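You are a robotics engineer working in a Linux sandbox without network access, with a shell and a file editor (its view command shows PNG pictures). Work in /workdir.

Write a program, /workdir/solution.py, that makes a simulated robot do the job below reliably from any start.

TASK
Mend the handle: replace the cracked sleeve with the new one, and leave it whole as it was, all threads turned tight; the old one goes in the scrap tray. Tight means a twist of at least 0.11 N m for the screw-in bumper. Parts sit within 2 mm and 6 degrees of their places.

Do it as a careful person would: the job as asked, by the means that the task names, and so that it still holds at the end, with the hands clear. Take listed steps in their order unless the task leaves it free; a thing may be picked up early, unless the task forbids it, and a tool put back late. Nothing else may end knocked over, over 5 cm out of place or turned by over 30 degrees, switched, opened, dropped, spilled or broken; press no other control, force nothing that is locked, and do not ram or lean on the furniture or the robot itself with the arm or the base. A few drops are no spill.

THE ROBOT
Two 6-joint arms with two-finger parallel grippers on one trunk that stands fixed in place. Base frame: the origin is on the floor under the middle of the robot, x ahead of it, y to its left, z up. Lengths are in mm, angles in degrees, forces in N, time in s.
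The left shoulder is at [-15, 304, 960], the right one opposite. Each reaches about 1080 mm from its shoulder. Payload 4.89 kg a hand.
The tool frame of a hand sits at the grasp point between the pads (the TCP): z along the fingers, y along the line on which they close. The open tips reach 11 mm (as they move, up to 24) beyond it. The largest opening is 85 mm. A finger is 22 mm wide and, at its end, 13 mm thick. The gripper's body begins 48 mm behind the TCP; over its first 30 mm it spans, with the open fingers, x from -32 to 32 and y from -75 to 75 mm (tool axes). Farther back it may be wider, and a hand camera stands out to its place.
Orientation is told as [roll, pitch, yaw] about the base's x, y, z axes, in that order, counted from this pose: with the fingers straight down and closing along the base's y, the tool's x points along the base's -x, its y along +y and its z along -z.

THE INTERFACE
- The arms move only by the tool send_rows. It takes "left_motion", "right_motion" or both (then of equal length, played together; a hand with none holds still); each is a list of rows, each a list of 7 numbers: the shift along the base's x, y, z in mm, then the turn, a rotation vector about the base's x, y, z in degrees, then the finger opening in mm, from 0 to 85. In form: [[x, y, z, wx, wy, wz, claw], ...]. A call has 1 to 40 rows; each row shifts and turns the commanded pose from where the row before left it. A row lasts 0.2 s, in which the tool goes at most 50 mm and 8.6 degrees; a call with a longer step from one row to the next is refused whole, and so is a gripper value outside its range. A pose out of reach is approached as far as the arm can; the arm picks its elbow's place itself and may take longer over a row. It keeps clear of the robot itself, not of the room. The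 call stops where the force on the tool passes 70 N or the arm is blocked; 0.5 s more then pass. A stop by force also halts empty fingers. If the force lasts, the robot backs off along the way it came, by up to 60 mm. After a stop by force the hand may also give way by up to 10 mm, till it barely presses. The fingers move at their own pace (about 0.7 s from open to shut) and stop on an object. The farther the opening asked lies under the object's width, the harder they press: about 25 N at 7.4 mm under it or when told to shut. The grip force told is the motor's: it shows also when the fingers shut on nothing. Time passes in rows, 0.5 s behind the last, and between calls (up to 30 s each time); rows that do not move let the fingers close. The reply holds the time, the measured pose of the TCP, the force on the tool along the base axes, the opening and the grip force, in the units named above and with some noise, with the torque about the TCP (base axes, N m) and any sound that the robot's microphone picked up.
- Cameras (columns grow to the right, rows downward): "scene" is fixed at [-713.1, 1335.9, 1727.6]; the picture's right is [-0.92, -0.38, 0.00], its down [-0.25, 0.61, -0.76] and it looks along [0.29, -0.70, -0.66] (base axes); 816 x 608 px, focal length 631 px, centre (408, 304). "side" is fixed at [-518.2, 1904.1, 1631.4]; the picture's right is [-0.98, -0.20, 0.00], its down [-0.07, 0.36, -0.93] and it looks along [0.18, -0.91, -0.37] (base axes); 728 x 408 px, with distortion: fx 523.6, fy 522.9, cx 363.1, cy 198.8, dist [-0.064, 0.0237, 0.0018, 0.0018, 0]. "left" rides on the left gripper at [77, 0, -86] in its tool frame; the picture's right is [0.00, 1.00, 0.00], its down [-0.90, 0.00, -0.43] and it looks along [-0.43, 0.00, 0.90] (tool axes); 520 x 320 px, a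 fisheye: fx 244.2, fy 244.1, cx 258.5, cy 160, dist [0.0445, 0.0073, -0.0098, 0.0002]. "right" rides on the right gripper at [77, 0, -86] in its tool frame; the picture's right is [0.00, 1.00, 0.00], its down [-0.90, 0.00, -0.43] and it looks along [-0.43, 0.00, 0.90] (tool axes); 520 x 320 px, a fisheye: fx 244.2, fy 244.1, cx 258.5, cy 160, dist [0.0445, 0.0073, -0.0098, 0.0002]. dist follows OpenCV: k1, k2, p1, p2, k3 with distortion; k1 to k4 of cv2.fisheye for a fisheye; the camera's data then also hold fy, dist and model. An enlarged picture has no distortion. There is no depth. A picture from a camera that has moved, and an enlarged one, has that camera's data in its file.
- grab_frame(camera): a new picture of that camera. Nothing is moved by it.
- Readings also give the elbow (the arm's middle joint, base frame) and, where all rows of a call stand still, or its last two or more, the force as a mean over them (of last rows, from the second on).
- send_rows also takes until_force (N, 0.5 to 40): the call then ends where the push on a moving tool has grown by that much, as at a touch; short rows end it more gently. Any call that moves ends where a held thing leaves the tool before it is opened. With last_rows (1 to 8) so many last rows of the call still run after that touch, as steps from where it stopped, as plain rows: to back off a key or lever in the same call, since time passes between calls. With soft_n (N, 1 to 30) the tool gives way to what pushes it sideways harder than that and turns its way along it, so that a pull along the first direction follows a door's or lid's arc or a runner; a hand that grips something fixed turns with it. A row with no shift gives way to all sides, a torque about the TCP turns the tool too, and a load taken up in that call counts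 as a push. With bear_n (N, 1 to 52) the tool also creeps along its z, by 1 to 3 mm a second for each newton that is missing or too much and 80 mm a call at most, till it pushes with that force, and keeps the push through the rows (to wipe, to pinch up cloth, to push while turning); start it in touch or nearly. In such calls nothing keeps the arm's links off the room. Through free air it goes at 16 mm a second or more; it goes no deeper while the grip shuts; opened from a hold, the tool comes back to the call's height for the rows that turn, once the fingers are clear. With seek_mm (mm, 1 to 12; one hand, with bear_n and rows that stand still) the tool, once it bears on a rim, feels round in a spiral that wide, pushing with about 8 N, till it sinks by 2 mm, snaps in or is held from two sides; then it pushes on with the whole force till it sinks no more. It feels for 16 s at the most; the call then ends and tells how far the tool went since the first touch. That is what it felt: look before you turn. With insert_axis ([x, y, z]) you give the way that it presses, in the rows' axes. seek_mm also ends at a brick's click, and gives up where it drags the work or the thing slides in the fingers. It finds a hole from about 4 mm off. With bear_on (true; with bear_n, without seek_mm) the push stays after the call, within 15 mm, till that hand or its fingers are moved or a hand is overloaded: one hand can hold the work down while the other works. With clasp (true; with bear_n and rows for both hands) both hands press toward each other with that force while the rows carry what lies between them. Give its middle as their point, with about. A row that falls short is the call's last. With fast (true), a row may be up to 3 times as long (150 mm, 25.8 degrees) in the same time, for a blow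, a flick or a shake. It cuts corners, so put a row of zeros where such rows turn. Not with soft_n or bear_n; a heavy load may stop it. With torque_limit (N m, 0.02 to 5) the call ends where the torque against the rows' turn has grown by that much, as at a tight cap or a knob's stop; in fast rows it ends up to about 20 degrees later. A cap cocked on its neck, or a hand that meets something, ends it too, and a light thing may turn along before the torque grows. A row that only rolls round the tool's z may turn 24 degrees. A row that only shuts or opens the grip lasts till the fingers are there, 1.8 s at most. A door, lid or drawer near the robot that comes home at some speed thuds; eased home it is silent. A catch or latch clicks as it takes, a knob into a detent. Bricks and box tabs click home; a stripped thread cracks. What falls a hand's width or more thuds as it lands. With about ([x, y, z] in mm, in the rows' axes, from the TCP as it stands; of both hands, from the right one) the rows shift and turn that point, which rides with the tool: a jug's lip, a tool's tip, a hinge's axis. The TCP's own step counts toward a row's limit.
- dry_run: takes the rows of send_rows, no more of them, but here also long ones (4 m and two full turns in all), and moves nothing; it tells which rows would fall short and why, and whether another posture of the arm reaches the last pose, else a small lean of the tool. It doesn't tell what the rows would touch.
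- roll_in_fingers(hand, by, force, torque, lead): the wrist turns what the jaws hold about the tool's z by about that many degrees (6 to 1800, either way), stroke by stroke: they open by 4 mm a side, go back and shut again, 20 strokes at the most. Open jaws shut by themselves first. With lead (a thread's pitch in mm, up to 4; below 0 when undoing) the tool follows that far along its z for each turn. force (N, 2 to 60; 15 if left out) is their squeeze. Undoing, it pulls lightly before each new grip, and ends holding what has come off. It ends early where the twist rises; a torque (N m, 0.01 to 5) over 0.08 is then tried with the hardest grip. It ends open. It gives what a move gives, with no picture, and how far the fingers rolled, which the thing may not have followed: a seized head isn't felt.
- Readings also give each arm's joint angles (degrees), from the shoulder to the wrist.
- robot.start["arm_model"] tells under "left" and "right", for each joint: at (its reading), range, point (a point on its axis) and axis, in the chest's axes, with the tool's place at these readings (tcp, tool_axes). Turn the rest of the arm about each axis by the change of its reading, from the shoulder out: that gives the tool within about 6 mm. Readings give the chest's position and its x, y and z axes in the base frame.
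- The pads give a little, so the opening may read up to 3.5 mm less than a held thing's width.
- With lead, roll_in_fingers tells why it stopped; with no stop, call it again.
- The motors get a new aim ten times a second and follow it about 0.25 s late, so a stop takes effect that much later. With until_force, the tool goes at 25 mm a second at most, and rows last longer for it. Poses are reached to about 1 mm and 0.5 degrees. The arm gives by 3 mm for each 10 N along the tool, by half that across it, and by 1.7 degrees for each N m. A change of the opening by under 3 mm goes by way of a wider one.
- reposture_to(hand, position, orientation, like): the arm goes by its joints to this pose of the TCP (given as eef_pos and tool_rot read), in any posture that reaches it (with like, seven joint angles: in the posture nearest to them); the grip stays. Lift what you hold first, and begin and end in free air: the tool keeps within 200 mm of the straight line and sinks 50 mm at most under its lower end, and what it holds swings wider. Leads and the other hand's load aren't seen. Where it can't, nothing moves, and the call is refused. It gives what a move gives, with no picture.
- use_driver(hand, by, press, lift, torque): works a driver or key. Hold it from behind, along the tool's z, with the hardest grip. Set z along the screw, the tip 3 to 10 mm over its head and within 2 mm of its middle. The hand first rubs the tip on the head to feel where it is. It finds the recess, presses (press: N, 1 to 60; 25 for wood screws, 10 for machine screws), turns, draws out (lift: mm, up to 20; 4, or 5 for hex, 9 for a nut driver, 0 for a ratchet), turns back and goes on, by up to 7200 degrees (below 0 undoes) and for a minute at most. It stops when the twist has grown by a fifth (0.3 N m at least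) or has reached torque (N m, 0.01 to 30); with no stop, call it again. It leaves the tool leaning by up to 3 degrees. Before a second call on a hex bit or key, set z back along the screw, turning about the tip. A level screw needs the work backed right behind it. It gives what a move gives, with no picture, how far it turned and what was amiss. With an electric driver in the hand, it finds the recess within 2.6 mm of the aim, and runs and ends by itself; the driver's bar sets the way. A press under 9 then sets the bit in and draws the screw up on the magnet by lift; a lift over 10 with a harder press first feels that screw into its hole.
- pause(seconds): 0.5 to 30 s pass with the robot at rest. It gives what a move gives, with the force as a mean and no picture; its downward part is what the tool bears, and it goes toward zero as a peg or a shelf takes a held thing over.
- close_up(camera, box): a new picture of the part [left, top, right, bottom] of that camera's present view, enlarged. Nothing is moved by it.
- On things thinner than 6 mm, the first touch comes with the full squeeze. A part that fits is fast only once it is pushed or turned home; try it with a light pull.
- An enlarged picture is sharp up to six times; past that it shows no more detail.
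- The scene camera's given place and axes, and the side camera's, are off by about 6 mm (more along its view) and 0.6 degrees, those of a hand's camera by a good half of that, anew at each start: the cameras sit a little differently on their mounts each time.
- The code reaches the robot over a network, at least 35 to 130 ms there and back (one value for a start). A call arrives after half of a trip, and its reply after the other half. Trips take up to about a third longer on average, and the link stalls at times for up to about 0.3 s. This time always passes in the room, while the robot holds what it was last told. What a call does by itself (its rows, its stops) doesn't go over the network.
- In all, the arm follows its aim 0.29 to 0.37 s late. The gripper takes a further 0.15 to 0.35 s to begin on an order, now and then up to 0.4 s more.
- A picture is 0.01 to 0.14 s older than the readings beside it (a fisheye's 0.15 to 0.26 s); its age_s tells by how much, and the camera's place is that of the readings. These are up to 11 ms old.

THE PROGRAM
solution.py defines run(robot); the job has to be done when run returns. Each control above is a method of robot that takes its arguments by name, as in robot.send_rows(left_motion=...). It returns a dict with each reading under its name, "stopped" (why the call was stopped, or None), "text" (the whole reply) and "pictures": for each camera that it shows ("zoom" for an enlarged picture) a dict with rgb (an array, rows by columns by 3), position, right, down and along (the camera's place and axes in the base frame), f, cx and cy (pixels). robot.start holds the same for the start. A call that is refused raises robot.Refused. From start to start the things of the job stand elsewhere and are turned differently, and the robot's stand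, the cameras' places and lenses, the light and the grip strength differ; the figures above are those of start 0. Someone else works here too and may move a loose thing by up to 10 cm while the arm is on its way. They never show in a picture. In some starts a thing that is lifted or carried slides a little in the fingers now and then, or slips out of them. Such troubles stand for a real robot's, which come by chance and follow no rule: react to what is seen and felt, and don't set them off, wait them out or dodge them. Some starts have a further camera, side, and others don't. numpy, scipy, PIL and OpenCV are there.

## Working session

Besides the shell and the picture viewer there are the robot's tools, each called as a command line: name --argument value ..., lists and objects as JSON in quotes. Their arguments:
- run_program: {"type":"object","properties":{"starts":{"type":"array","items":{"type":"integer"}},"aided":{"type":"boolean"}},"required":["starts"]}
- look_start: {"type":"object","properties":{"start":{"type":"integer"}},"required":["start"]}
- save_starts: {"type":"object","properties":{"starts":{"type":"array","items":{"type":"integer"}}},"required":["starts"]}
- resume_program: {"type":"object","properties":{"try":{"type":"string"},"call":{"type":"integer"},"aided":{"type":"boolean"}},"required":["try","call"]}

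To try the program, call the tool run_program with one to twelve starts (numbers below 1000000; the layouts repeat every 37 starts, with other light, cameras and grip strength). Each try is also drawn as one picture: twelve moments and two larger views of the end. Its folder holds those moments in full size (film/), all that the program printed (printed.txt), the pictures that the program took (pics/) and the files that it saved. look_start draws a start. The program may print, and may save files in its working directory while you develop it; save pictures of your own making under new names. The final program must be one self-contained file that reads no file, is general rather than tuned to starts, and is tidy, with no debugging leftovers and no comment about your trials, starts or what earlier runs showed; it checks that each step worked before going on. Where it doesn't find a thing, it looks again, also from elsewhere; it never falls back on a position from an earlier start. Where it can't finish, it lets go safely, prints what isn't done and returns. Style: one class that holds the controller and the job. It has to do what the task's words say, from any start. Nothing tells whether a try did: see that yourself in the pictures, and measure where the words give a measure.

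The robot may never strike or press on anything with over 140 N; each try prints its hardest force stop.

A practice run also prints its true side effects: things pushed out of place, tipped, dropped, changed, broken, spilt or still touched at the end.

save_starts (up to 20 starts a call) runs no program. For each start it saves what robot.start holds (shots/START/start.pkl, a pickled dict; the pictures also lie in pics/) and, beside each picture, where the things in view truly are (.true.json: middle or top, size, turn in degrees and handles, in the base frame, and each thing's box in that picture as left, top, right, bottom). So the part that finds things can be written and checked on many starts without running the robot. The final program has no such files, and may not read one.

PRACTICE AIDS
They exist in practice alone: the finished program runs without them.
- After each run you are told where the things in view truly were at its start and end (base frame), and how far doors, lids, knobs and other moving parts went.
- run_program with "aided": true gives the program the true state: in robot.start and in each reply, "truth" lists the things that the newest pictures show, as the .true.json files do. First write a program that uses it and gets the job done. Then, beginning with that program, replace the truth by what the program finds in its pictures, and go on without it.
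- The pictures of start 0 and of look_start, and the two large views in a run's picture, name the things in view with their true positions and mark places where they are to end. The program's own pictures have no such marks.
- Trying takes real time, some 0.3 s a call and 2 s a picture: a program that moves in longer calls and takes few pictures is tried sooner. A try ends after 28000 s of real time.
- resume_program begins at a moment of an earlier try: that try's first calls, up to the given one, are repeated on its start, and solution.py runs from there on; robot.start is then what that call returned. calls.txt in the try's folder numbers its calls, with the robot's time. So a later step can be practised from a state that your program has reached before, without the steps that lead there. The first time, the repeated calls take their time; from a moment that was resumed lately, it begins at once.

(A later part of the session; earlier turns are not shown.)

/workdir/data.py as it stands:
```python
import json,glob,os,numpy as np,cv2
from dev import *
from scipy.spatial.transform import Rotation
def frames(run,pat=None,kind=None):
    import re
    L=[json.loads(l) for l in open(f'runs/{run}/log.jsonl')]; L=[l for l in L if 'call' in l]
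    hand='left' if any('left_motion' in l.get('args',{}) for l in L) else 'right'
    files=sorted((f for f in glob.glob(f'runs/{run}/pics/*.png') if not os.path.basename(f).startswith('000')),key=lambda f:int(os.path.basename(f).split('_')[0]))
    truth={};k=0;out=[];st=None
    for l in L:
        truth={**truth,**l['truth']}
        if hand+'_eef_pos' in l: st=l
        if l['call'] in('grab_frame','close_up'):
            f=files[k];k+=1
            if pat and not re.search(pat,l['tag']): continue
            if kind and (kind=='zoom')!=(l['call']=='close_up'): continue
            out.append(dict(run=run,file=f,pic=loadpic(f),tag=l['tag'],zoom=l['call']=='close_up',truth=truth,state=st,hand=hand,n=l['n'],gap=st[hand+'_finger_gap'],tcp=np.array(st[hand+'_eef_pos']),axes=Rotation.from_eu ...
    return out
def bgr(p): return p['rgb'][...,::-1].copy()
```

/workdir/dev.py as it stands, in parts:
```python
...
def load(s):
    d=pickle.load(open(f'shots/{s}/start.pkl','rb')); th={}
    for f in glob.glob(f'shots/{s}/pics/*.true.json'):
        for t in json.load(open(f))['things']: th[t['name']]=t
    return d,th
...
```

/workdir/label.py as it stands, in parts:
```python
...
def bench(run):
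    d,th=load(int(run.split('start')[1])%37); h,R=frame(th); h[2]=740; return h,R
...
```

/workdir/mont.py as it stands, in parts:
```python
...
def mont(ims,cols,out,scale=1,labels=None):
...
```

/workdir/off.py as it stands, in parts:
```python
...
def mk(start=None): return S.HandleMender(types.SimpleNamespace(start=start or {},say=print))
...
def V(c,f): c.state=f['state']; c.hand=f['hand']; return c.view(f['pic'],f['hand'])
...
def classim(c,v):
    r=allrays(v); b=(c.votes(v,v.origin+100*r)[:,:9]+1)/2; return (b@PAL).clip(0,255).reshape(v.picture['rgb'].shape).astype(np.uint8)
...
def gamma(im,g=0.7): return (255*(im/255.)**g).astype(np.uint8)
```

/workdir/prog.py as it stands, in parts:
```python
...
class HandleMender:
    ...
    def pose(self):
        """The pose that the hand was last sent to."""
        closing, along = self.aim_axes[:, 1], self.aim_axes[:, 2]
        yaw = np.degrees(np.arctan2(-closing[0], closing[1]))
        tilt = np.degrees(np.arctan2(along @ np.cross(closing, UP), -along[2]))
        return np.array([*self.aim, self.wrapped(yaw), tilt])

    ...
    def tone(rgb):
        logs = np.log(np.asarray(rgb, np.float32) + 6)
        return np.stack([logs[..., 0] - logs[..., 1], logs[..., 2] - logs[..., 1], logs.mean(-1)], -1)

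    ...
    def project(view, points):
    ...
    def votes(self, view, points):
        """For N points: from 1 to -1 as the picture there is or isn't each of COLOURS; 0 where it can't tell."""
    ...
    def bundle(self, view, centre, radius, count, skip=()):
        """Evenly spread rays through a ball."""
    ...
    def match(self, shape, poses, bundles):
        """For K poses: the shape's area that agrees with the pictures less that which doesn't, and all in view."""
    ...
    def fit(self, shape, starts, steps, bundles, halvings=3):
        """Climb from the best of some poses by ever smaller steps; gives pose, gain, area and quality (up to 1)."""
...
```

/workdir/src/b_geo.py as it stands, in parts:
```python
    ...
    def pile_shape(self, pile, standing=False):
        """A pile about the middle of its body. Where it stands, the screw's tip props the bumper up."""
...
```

run_program --starts '[1,2]' --aided true

```text
start 1: the program ran to its end; ended at 289 s after 134 calls; force stops 0; side effects: none; picture: runs/016_start1/film.png
truly, at the start (base frame, mm): sleeve middle [852.0, 138.0, 772.0], turned -81.0 degrees; cream butt cap middle [844.0, 264.0, 872.0], turned -45.0 degrees; screw-in bumper middle [844.0, 264.0, 875.0], turned -45.0 degrees; cracked sleeve middle [844.0, 264.0, 818.0], turned -45.0 degrees; scrap tray top [964.0, 186.0, 744.0], turned -45.0 degrees; nickel joint pin middle [583.0, 341.0, 788.0], turned -45.0 degrees; cream joint collar middle [468.0, 455.0, 766.0], turned -45.0 degrees; black joint ring middle [506.0, 417.0, 760.0], turned -45.0 degrees; brass joint ring middle [544.0, 379.0, 760.0], turned -45.0 degrees; red joint protector middle [621.0, 303.0, 774.0], turned -45.0 degrees;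 joint parts board middle [525.0, 398.0, 755.0], turned -45.0 degrees; purple stitch ring middle [430.0, 494.0, 761.0], turned -45.0 degrees
truly, at the end (base frame, mm): sleeve middle [843.0, 264.0, 818.0], turned -80.0 degrees; cream butt cap middle [758.0, 180.0, 762.0], turned -45.0 degrees; screw-in bumper middle [758.0, 180.0, 766.0], turned 137.0 degrees; cracked sleeve middle [966.0, 188.0, 776.0], turned -45.0 degrees; scrap tray top [964.0, 186.0, 744.0], turned -45.0 degrees; scrap tray middle [964.0, 186.0, 754.0], turned -45.0 degrees; red joint protector middle [621.0, 303.0, 774.0], turned -45.0 degrees; nickel joint pin middle [583.0, 341.0, 788.0], turned -45.0 degrees; handle leaflet middle [1104.0, 370.0, 873.0], turned -47.0 degrees; brass joint ring middle [544.0, 379.0, 760.0], turned -45.0 degrees
Not done: the stitch ring lies out of reach

start 2: the program ran to its end; ended at 239 s after 122 calls; force stops 0; side effects: none; picture: runs/016_start2/film.png
truly, at the start (base frame, mm): sleeve middle [926.0, -356.0, 772.0], turned 112.0 degrees; cream butt cap middle [783.0, -310.0, 872.0], turned -90.0 degrees; screw-in bumper middle [783.0, -310.0, 875.0], turned -90.0 degrees; cracked sleeve middle [783.0, -310.0, 818.0], turned -90.0 degrees; scrap tray top [697.0, -398.0, 744.0], turned -50.0 degrees
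truly, at the end (base frame, mm): sleeve middle [926.0, -356.0, 772.0], turned 112.0 degrees; cream butt cap middle [663.0, -251.0, 762.0], turned -90.0 degrees; screw-in bumper middle [663.0, -251.0, 766.0], turned 88.0 degrees; cracked sleeve middle [783.0, -310.0, 818.0], turned -90.0 degrees; scrap tray top [697.0, -398.0, 744.0], turned -50.0 degrees; scrap tray middle [697.0, -398.0, 754.0], turned -50.0 degrees; red joint protector middle [653.0, -125.0, 774.0], turned -90.0 degrees; nickel joint pin middle [653.0, -71.0, 788.0], turned -90.0 degrees; handle leaflet middle [1089.0, -416.0, 873.0], turned -87.0 degrees; brass joint ring middle [653.0, -17.0, 760.0], turned -90.0 degrees
Mishap: there is no room for the hand
Mishap: there is no room for the hand
Mishap: there is no room for the hand
Mishap: there is no room for the hand
Mishap: there is no room for the hand
Mishap: there is no room for the hand
Mishap: there is no room for the hand
Mishap: there is no room for the hand
Mishap: there is no room for the hand
Mishap: there is no room for the hand
Not done: too much has gone wrong
```

```bash
cd /workdir && python showlog.py 016_start1 XXX | cut -c1-190; python showlog.py 016_start2 XXX | cut -c1-190 | head -32
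```

```text
  # 10 calib [np.float64(0.81), np.float64(0.66), np.float64(0.61), np.float64(0.7)] [-0.34, 0.67, 0.57, 0.14, -0.06, -0.01] [3.03, -1.07, -1.73, -0.53, -1.97, 1.94, 0.92, -0.36]
  # 10 ERR handle [-0.84, -0.78]
  # 12 inspect ('old', 'black', 'red', 'cap', 'bumper') -1.75 0.77 [-1.25, 0.75]
  # 14 tray [34.63, -140.11, 0.0] 137.0 0.76 12406.84
  # 14 guess new [-82.2, -95.05, 32.0] [0.0, 0.0] 0.98 1583.36
  # 16 examine new ('new',) [-82.2, -94.35, 32.0] [0.0, 0.0] 0.95 1969.23
  # 75 load ('black', 'red', 'cap', 'bumper') [620, 606, 588] 0.71 -0.94 loose 629.53 0.25 [-1.19, -1.0]
  # 75 ERR load black before [0.54, -0.04, -1.6] after [0.54, -0.04, -0.66] tilt 0
  # 77 load ('red', 'cap', 'bumper') [651, 670, 666] 0.77 0.94 loose 690.99 0.0 [0.44, -3.0]
  # 77 ERR load red before [0.44, -0.52, 3.04] after [0.44, -0.52, 2.1] tilt 0
  # 85 inspect ('old',) 0 0.57 [1.5, 0.25]
  # 87 verify tray 0.74 13105.15 [1.0, 0.0]
  # 87 verify ('new',) 0.97 1374.13 [2.0, -1.0]
  # 87 verify ('red', 'cap', 'bumper') 0.49 820.66 [2.0, 0.0]
  # 87 guess black [-250.84, -332.13, 15.5] [120.0, 90.0] 0.83 557.95
  # 89 examine black ('black',) [-243.46, -327.46, 15.5] [97.5, 90.0] 0.48 598.87
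  # 89 guess black [166.6, -125.28, 15.5] [48.0, 90.0] 0.12 467.47
  # 89 guess black [175.11, 23.98, 15.5] [0.0, 90.0] 0.11 414.69
  # 101 load ('old',) [1174] 0.79 0.38 loose 1204.45 3.75 [-8.88, 2.0]
  # 101 ERR load old before [0.49, -0.34, 0.83] after [0.42, -0.33, 0.46] tilt 0
  # 103 load ('old',) [1201] 0.79 -0.19 loose 1205.69 1.0 [-0.44, -2.0]
  # 103 ERR load old before [0.49, -0.3, -0.36] after [0.52, -0.3, -0.18] tilt 0
  # 104 tray check 0.3 14137.17 [-2.0, -2.0, -3.0]
  # 111 inspect () 0 0.29 [-1.0, -0.5]
  # 113 verify tray 0.68 11031.23 [1.0, 0.0]
  # 113 verify ('new',) 0.97 1380.49 [1.0, 0.0]
  # 113 verify ('red', 'cap', 'bumper') 0.52 833.39 [1.0, 2.0]
  # 113 verify ('black',) 0.83 553.47 [-2.0, -1.0]
  # 113 verify ('old',) 0.41 1749.47 [-1.0, -1.0]
  # 116 hover ('new',) 0.97 1615.56 [1.75, -0.5, 0.0] [-0.44, 0.0]
  # 123 load ('new',) [1323] 0.96 -2.62 loose 1332.41 -1.0 [-2.88, 2.5]
  # 123 ERR load new before [-1.0, 0.01, 0.3] after [-1.0, 0.01, 2.92] tilt 0
  # 125 load ('new',) [1098] 0.81 1.88 loose 1108.08 6.5 [-0.62, -13.0]
  # 125 ERR load new before [-0.3, -0.03, 2.42] after [-0.3, -0.02, 0.55] tilt 0
  # 132 inspect ('new',) 0 0.59 [-1.25, 1.0]
  # 134 verify tray 0.68 11024.87 [1.0, 0.0]
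  # 134 verify ('red', 'cap', 'bumper') 0.55 833.39 [1.0, 1.0]
  # 134 verify ('black',) 0.84 553.47 [0.0, -4.0]
  # 134 verify ('old',) 0.42 1749.47 [-1.0, -1.0]
  # 10 calib [np.float64(0.79), np.float64(0.68), np.float64(0.71), np.float64(0.66)] [-0.39, -1.77, 0.79, 0.14, -0.06, 0.03] [-0.01, -3.08, -1.78, 2.05, -0.26, -0.04, 1.8, 1.03]
  # 10 ERR handle [-1.04, -0.88]
  # 12 inspect ('old', 'black', 'red', 'cap', 'bumper') -2.5 0.72 [-0.25, 2.25]
  # 14 tray [-83.0, -88.0, 0.0] 130.0 0.7 12995.89
  # 14 guess new [160.0, -46.0, 15.5] [-3.0, 90.0] 0.86 1628.6
  # 16 examine new ('new',) [143.5, -45.5, 32.0] [0.0, 0.0] 0.84 2476.51
  # 16 guess new [-67.0, 291.0, 32.0] [0.0, 0.0] 0.0 0.0
  # 72 load ('black', 'red', 'cap', 'bumper') [425, 423, 416] 0.52 2.44 loose 432.82 0.75 [1.69, 1.5]
  # 72 ERR load black before [1.24, 0.24, 0.8] after [1.24, 0.23, -1.64] tilt 0
  # 74 load ('cap', 'bumper') [366, 399, 407] 0.53 1.69 loose 419.54 2.5 [-2.06, -1.5]
  # 74 ERR load cap before [0.32, -0.31, 2.16] after [0.32, -0.32, 0.48] tilt 0
  # 82 inspect ('old',) 0 0.43 [2.25, -0.5]
  # 84 verify tray 0.68 13970.35 [-2.0, 0.0]
  # 84 verify ('new',) 0.82 1584.07 [-1.0, -2.0]
  # 84 verify ('cap', 'bumper') 0.25 1043.32 [2.0, -3.0]
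  # 84 guess red [-124.5, 191.5, 15.5] [151.5, 90.0] 0.58 324.21
  # 86 examine red ('red',) [-153.0, 199.5, 15.5] [15.0, 90.0] 0.94 359.32
  # 86 guess black [-245.0, -333.0, 15.5] [66.0, 90.0] 0.91 550.41
  # 86 MISHAP examine there is no room for the hand tcp [-86.0, 168.0, 93.0] 85.2 new[144, -45, 32]/0 old[1, 1, 78]/0 black[-119, 60, 3]/0 red[-119, 60, 8]/0 cap[-119, 60, 22]/0 bumper[-119,
  # 88 inspect ('old',) 0 0.45 [4.0, 1.5]
  # 90 verify tray 0.69 13983.07 [-2.0, 0.0]
  # 90 verify ('new',) 0.78 1564.98 [-2.0, 0.0]
  # 90 verify ('cap', 'bumper') 0.21 1036.96 [2.0, -3.0]
  # 90 verify ('red',) -0.97 171.77 [-3.0, 4.0]
  # 90 guess black [-237.0, -343.5, 15.5] [60.0, 90.0] 0.91 542.87
  # 90 MISHAP examine there is no room for the hand tcp [-54.0, -37.0, 270.0] 85.2 new[144, -45, 32]/0 old[1, 1, 78]/0 black[-119, 60, 3]/0 red[-119, 60, 8]/0 cap[-119, 60, 22]/0 bumper[-119
  # 92 inspect ('old',) 0 0.44 [2.75, 2.0]
  # 94 verify tray 0.68 13995.8 [-2.0, 0.0]
  # 94 verify ('new',) 0.73 1870.35 [-4.0, -1.0]
  # 94 verify ('cap', 'bumper') 0.21 1030.6 [2.0, -3.0]
  # 94 verify ('red',) -0.99 171.77 [-2.0, 2.0]
  # 94 guess black [-243.0, -339.0, 15.5] [60.0, 90.0] 0.9 535.33
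```

```bash
cd /workdir && cat > t12.py <<'EOF'
from off import *
ims=[]
for run in('016_start1','016_start2'):
    c=mk()
    fs=frames(run,'lift|set_down|inspect','zoom')[:4]
    for f in fs: ims.append(gamma(bgr(f['pic'])))
    for f in fs: ims.append(classim(c,V(c,f)))
mont(ims,4,'v/a.png',0.75)
EOF
python t12.py
```

```text
(no output)
```

View /workdir/v/a.png

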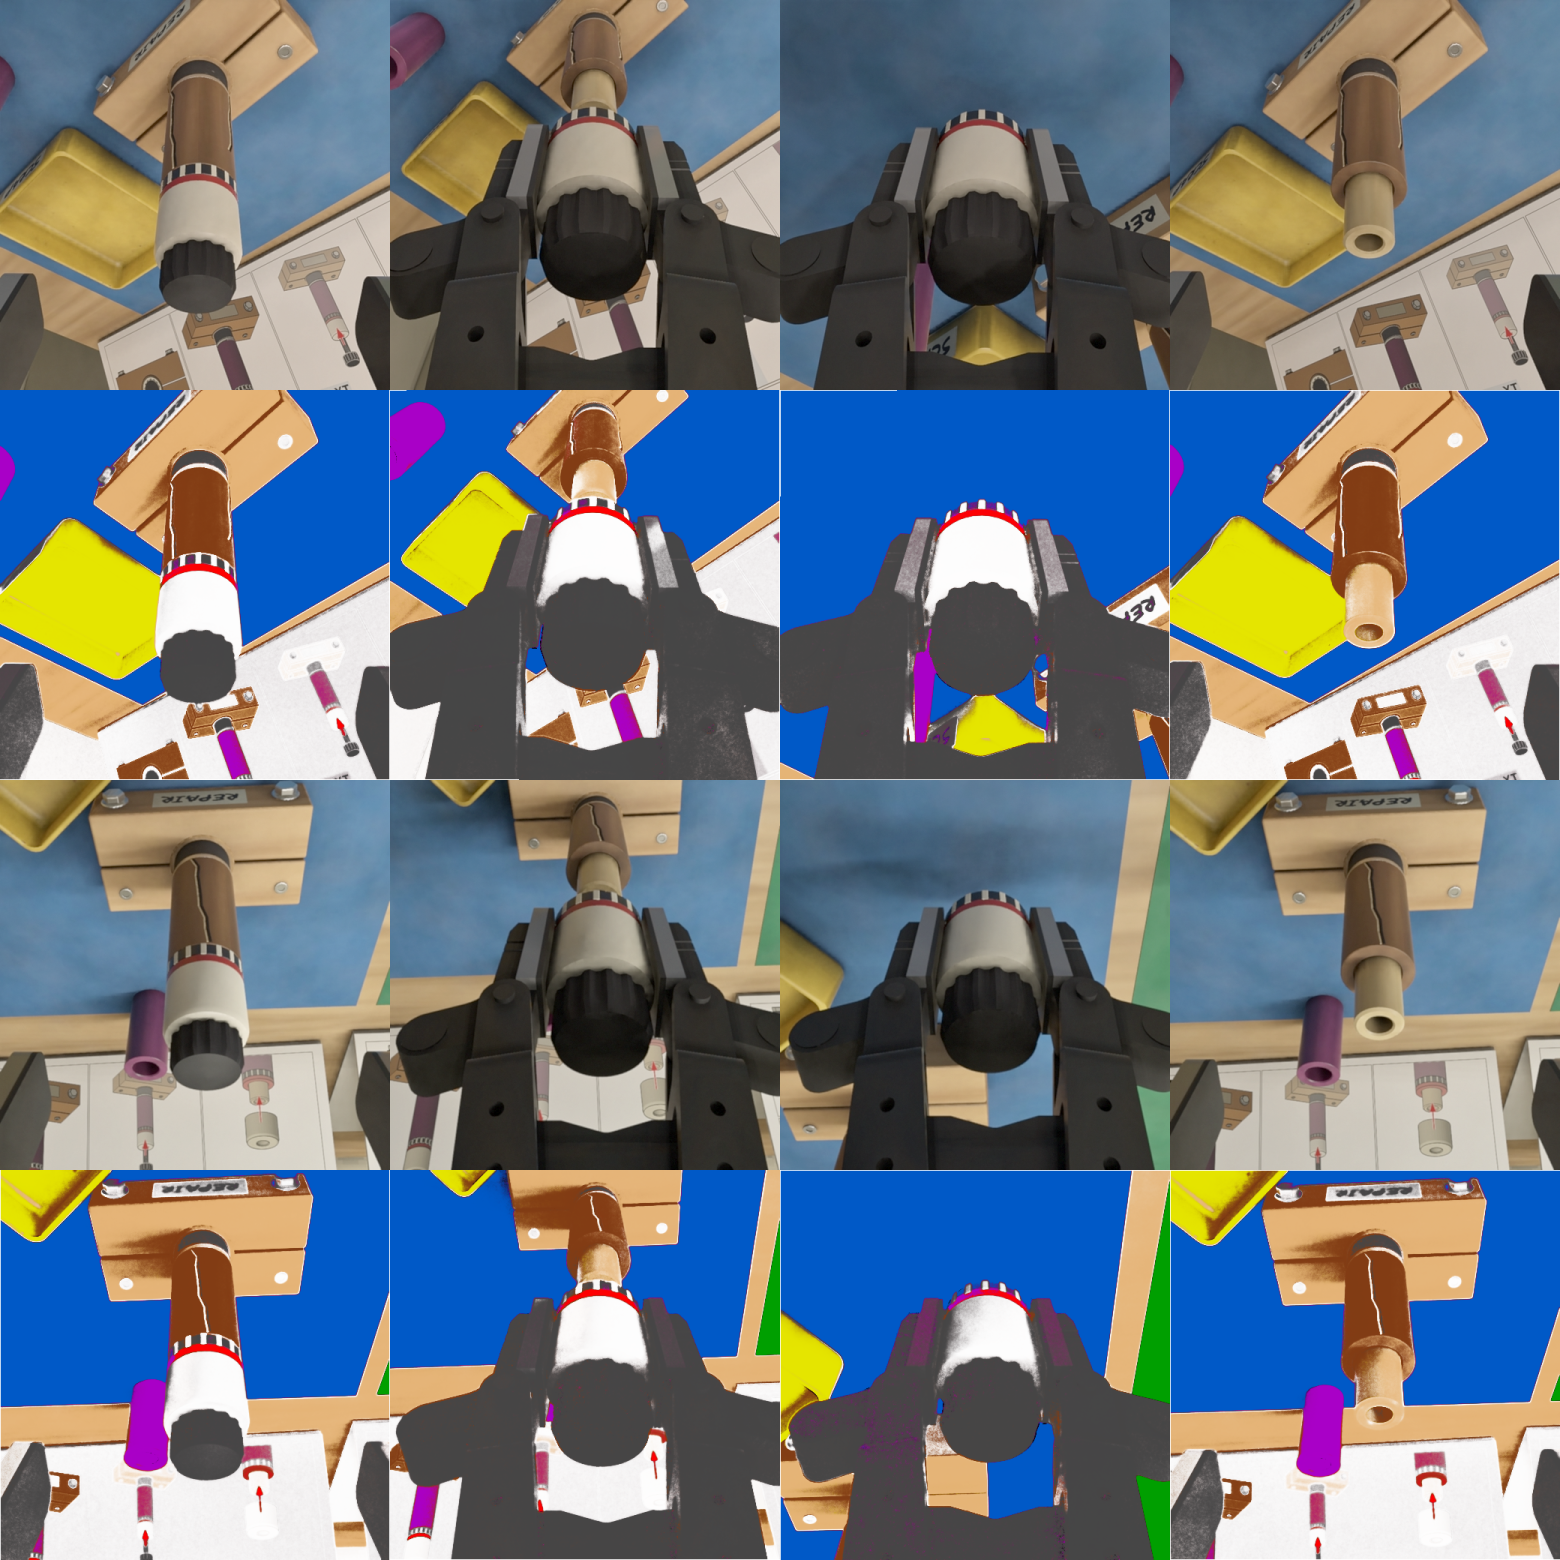

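```bash
cd /workdir && cat > t13.py <<'EOF'
from off import *; from label import bench; from scipy.ndimage import map_coordinates
def harm(c,v,centre,ns,hs=(-2,-1,0,1,2)):
    d=v.origin-centre; a=np.arctan2(d[1],d[0])+np.radians(np.arange(-58.75,60,2.5)); out=[]
    for h in hs:
        P=centre+np.c_[15.5*np.cos(a),15.5*np.sin(a),0*a+h]; u,w=c.project(v,P)
        I=c.tone(np.stack([map_coordinates(v.picture['rgb'][...,k],[w,u],float,order=1) for k in range(3)],-1))[:,2]
        I=I-np.polyval(np.polyfit(a-a.mean(),I,2),a-a.mean())
        out.append([2*abs(np.mean(I*np.exp(1j*n*a))) for n in ns]+[c.votes(v,P)[:,8].mean()])
    return np.array(out)
def mid(f): return np.array(f['truth']['cream butt cap']['centre'],float)
if __name__=='__main__':
  for run in ['015_start%d'%s for s in(1,3,4,9,10,12)]+['016_start1','016_start2']:
    c=mk(); h0,_=bench(run); row=[]
    for f in frames(run,'loose|stack|side|lift|set_down|inspect','zoom')[:7]:
        v=V(c,f); m=mid(f); sh=c.pile_shape(('black','red','cap')); p=np.r_[m-[0,0,5],0,0]
        if f['tag']=='inspect_handle' and m[2]<800 or f['tag'] in('lift','set_down') and m[2]<765: continue
        r=c.fit(sh,p,[2*S.X,2*S.Y],[c.bundle(v,p[:3],40,6000)]); b=r.pose[:3]-[0,0,14.5]
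        H=harm(c,v,b,(10,11,12,13,14)); k=H[:,2].argmax()
        if run.endswith('start1'): print('  ',f['tag'],H[k,:5],k)
        row.append('%s %.2f r%.2f|%.2f %.2f'%(f['tag'][:9],H[:,2].max(),harm(c,v,b+[0,0,5],(12,),(-1.5,0,1.5))[:,1].max(),harm(c,v,b-[0,0,9],(12,))[:,0].max(),harm(c,v,b+[0,0,14],(12,))[:,0].max()))
    print(run[3:],*row,sep='; ')
EOF
python t13.py
cat > t14.py <<'EOF'
from off import *; from label import bench
def shape(p):
    ct,cr,cc,hl,hh,hr,tr,ch=p
    return [('any',30,46,15.5,0),('any',46,116,15.5,0),('red',116,120,15.5,0),('cream',120,ct-cc,15.5,0),('cream',120,ct,cr,0),('black',hl,hh-ch,hr,0),('black',hl,hh,tr,0)]
D=[]
for run,pat in [('015_start%d'%s,'side') for s in(1,3,4,9,10,12)]+[('016_start1','measure'),('016_start2','measure')]:
    c=mk(); h0,_=bench(run)
    for f in frames(run,pat,'zoom'): v=V(c,f); D.append([c.bundle(v,h0+[0,0,138],36,8000),np.r_[h0,0,0]])
p=np.array([145,14.2,2,145,160,12.4,11,3.])
for it in range(4):
    for d in D: d[1]=c.fit(shape(p),d[1],[S.X,S.Y,S.Z],[d[0]],2).pose
    tot=lambda q:sum(c.match(shape(q),d[1],[d[0]])[0][0] for d in D)
    for k in (0,1,2,4,5,6,7):
        p=max((p+np.eye(8)[k]*e for e in(0,-.25,.25,-.5,.5,-1,1)),key=tot); p[3]=p[0]
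    print(p,round(tot(p)))
EOF
python t14.py
```

```text
   loose [0.02 0.1  0.09 0.06 0.32] 4
   stack up [0.02 0.19 0.24 0.03 0.35] 4
   stack hover [0.01 0.01 0.01 0.01 0.  ] 1
   stack over [0.09 0.18 0.3  0.12 0.3 ] 4
   stack on [0.03 0.11 0.1  0.06 0.3 ] 3
   side [0.06 0.15 0.13 0.06 0.35] 1
_start1; loose 0.09 r0.40|0.07 0.01; stack up 0.24 r0.77|0.14 0.09; stack hov 0.01 r-0.95|0.01 0.05; stack ove 0.30 r0.79|0.11 0.10; stack on 0.10 r0.30|0.01 0.01; side 0.13 r0.89|0.01 0.01
_start3; loose 0.03 r-0.94|0.12 0.13; stack up 0.20 r0.83|0.08 0.13; stack hov 0.13 r0.45|0.01 0.01; stack ove 0.13 r0.88|0.09 0.11; stack on 0.11 r0.71|0.02 0.01; side 0.11 r0.87|0.01 0.01
_start4; loose 0.04 r-0.95|0.08 0.10; stack up 0.21 r0.57|0.11 0.14; stack hov 0.11 r0.01|0.01 0.01; stack ove 0.24 r0.54|0.13 0.15; stack on 0.11 r0.68|0.02 0.00; side 0.13 r0.73|0.02 0.01
_start9; loose 0.08 r0.43|0.04 0.01; stack up 0.25 r0.53|0.05 0.13; stack hov 0.01 r-0.97|0.01 0.08; stack ove 0.23 r0.71|0.06 0.13; stack on 0.12 r0.51|0.03 0.01; side 0.12 r0.88|0.02 0.01
_start10; loose 0.07 r0.15|0.06 0.01; stack up 0.15 r0.44|0.26 0.21; stack hov 0.01 r-1.00|0.01 0.10; stack ove 0.19 r0.28|0.30 0.10; stack on 0.05 r0.12|0.02 0.01; side 0.20 r0.51|0.02 0.02
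_start12; loose 0.09 r0.56|0.08 0.01; stack up 0.10 r0.48|0.15 0.09; stack hov 0.11 r-0.69|0.09 0.01; stack ove 0.16 r0.71|0.20 0.11; stack on 0.08 r0.58|0.02 0.02; side 0.14 r0.59|0.03 0.01
   inspect_handle [0.04 0.16 0.16 0.02 0.35] 3
   lift [0.05 0.18 0.24 0.05 0.35] 4
   set_down [0.05 0.2  0.3  0.09 0.37] 4
_start1; inspect_h 0.16 r0.97|0.05 0.00; lift 0.24 r0.79|0.15 0.09; set_down 0.30 r0.90|0.01 0.09
_start2; inspect_h 0.11 r0.77|0.05 0.02; lift 0.13 r0.70|0.16 0.13; set_down 0.19 r-0.24|0.08 0.15
[145.    14.7    2.25 145.   159.5   12.4   11.25   2.5 ] 14096
[145.    14.7    2.25 145.   159.    12.4   11.5    2.5 ] 14132
[145.    14.7    2.25 145.   158.75  12.4   11.5    2.25] 14144
[145.    14.7    2.25 145.   158.75  12.4   11.5    2.25] 14155
```

```bash
cd /workdir && cat > t13.py <<'EOF'
from off import *; from label import bench; from scipy.ndimage import map_coordinates
def harm(c,v,centre,ns,hs=(-2,-1,0,1,2),span=38.6):
    d=v.origin-centre; a=np.arctan2(d[1],d[0])+np.radians(np.linspace(-span,span,36)); out=[]
    for h in hs:
        P=centre+np.c_[15.5*np.cos(a),15.5*np.sin(a),0*a+h]; u,w=c.project(v,P)
        I=c.tone(np.stack([map_coordinates(v.picture['rgb'][...,k],[w,u],float,order=1) for k in range(3)],-1))
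        red=np.median(I[:,0]-v.mat[0]); I=I[:,2]
        I=I-np.polyval(np.polyfit(a-a.mean(),I,2),a-a.mean())
        out.append([2*abs(np.mean(I*np.exp(1j*n*a))) for n in ns]+[red])
    return np.array(out)
def mid(f): return np.array(f['truth']['cream butt cap']['centre'],float)
if __name__=='__main__':
  E=pickle.load(open('camerr.pkl','rb'))
  for run in ['015_start%d'%s for s in(1,3,4,9,10,12)]+['016_start1','016_start2']:
    c=mk(); h0,_=bench(run); row=[]; c.camera_error=E.get(run,np.zeros(6))
    for f in frames(run,'loose|stack|side|lift|set_down|inspect','zoom')[:7]:
        v=V(c,f); m=mid(f); sh=c.pile_shape(('black','red','cap','bumper')); p=np.r_[m-[0,0,5],0,0]
        if f['tag']=='inspect_handle' and m[2]<800 or f['tag'] in('lift','set_down') and m[2]<765: continue
        r=c.fit(sh[:-3],p,[2*S.X,2*S.Y],[c.bundle(v,p[:3],40,6000)]); b=r.pose[:3]-[0,0,14.5]
        H=harm(c,v,b,(12,13,14,15,16,17,18),span=55); k=H[:,2].argmax()
        if run.endswith('start9'): print('  ',f['tag'],H[k,:7],k)
        row.append('%s %.2f r%.2f|%.2f %.2f'%(f['tag'][:9],harm(c,v,b,(15,))[:,0].max(),harm(c,v,b+[0,0,5],(12,),(-1.5,0,1.5))[:,1].max(),harm(c,v,b-[0,0,9],(15,))[:,0].max(),harm(c,v,b+[0,0,14],(15,))[:,0].max()))
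    print(run[3:],*row,sep='; ')
EOF
python t13.py
```

```text
_start1; loose 0.61 r1.29|0.05 0.00; stack up 0.74 r1.41|0.16 0.01; stack hov 0.83 r1.37|0.01 0.01; stack ove 0.69 r1.42|0.19 0.01; stack on 0.66 r1.28|0.01 0.00; side 0.76 r1.50|0.01 0.01
_start3; loose 0.62 r1.35|0.10 0.00; stack up 0.67 r1.45|0.12 0.01; stack hov 0.78 r1.43|0.01 0.00; stack ove 0.68 r1.44|0.19 0.01; stack on 0.61 r1.38|0.01 0.01; side 0.73 r1.50|0.02 0.01
_start4; loose 0.58 r1.30|0.03 0.00; stack up 0.72 r1.44|0.15 0.00; stack hov 0.80 r1.29|0.01 0.00; stack ove 0.70 r1.43|0.18 0.00; stack on 0.63 r1.28|0.01 0.00; side 0.77 r1.51|0.01 0.00
   loose [0.1  0.08 0.34 0.57 0.65 0.56 0.35] 1
   stack up [0.07 0.09 0.34 0.58 0.72 0.68 0.48] 0
   stack hover [0.08 0.14 0.45 0.73 0.83 0.68 0.37] 1
   stack over [0.08 0.1  0.38 0.63 0.73 0.61 0.33] 0
   stack on [0.08 0.09 0.34 0.57 0.67 0.57 0.33] 3
   side [0.1  0.14 0.47 0.75 0.84 0.7  0.39] 0
_start9; loose 0.63 r1.39|0.10 0.00; stack up 0.64 r1.48|0.17 0.01; stack hov 0.75 r1.36|0.01 0.00; stack ove 0.67 r1.50|0.12 0.01; stack on 0.62 r1.41|0.02 0.00; side 0.75 r1.56|0.02 0.01
_start10; loose 0.60 r1.32|0.11 0.01; stack up 0.65 r1.43|0.22 0.01; stack hov 0.01 r0.18|0.01 0.05; stack ove 0.60 r1.43|0.22 0.01; stack on 0.57 r1.32|0.00 0.01; side 0.69 r1.52|0.02 0.00
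_start12; loose 0.56 r1.23|0.11 0.01; stack up 0.67 r1.42|0.14 0.01; stack hov 0.69 r1.14|0.05 0.01; stack ove 0.64 r1.42|0.19 0.01; stack on 0.63 r1.26|0.02 0.01; side 0.76 r1.51|0.01 0.01
_start1; inspect_h 0.74 r1.57|0.06 0.01; lift 0.68 r1.46|0.17 0.01; set_down 0.77 r1.61|0.01 0.00
_start2; inspect_h 0.71 r1.51|0.09 0.01; lift 0.62 r1.39|0.17 0.01; set_down 0.72 r1.22|0.02 0.01
```

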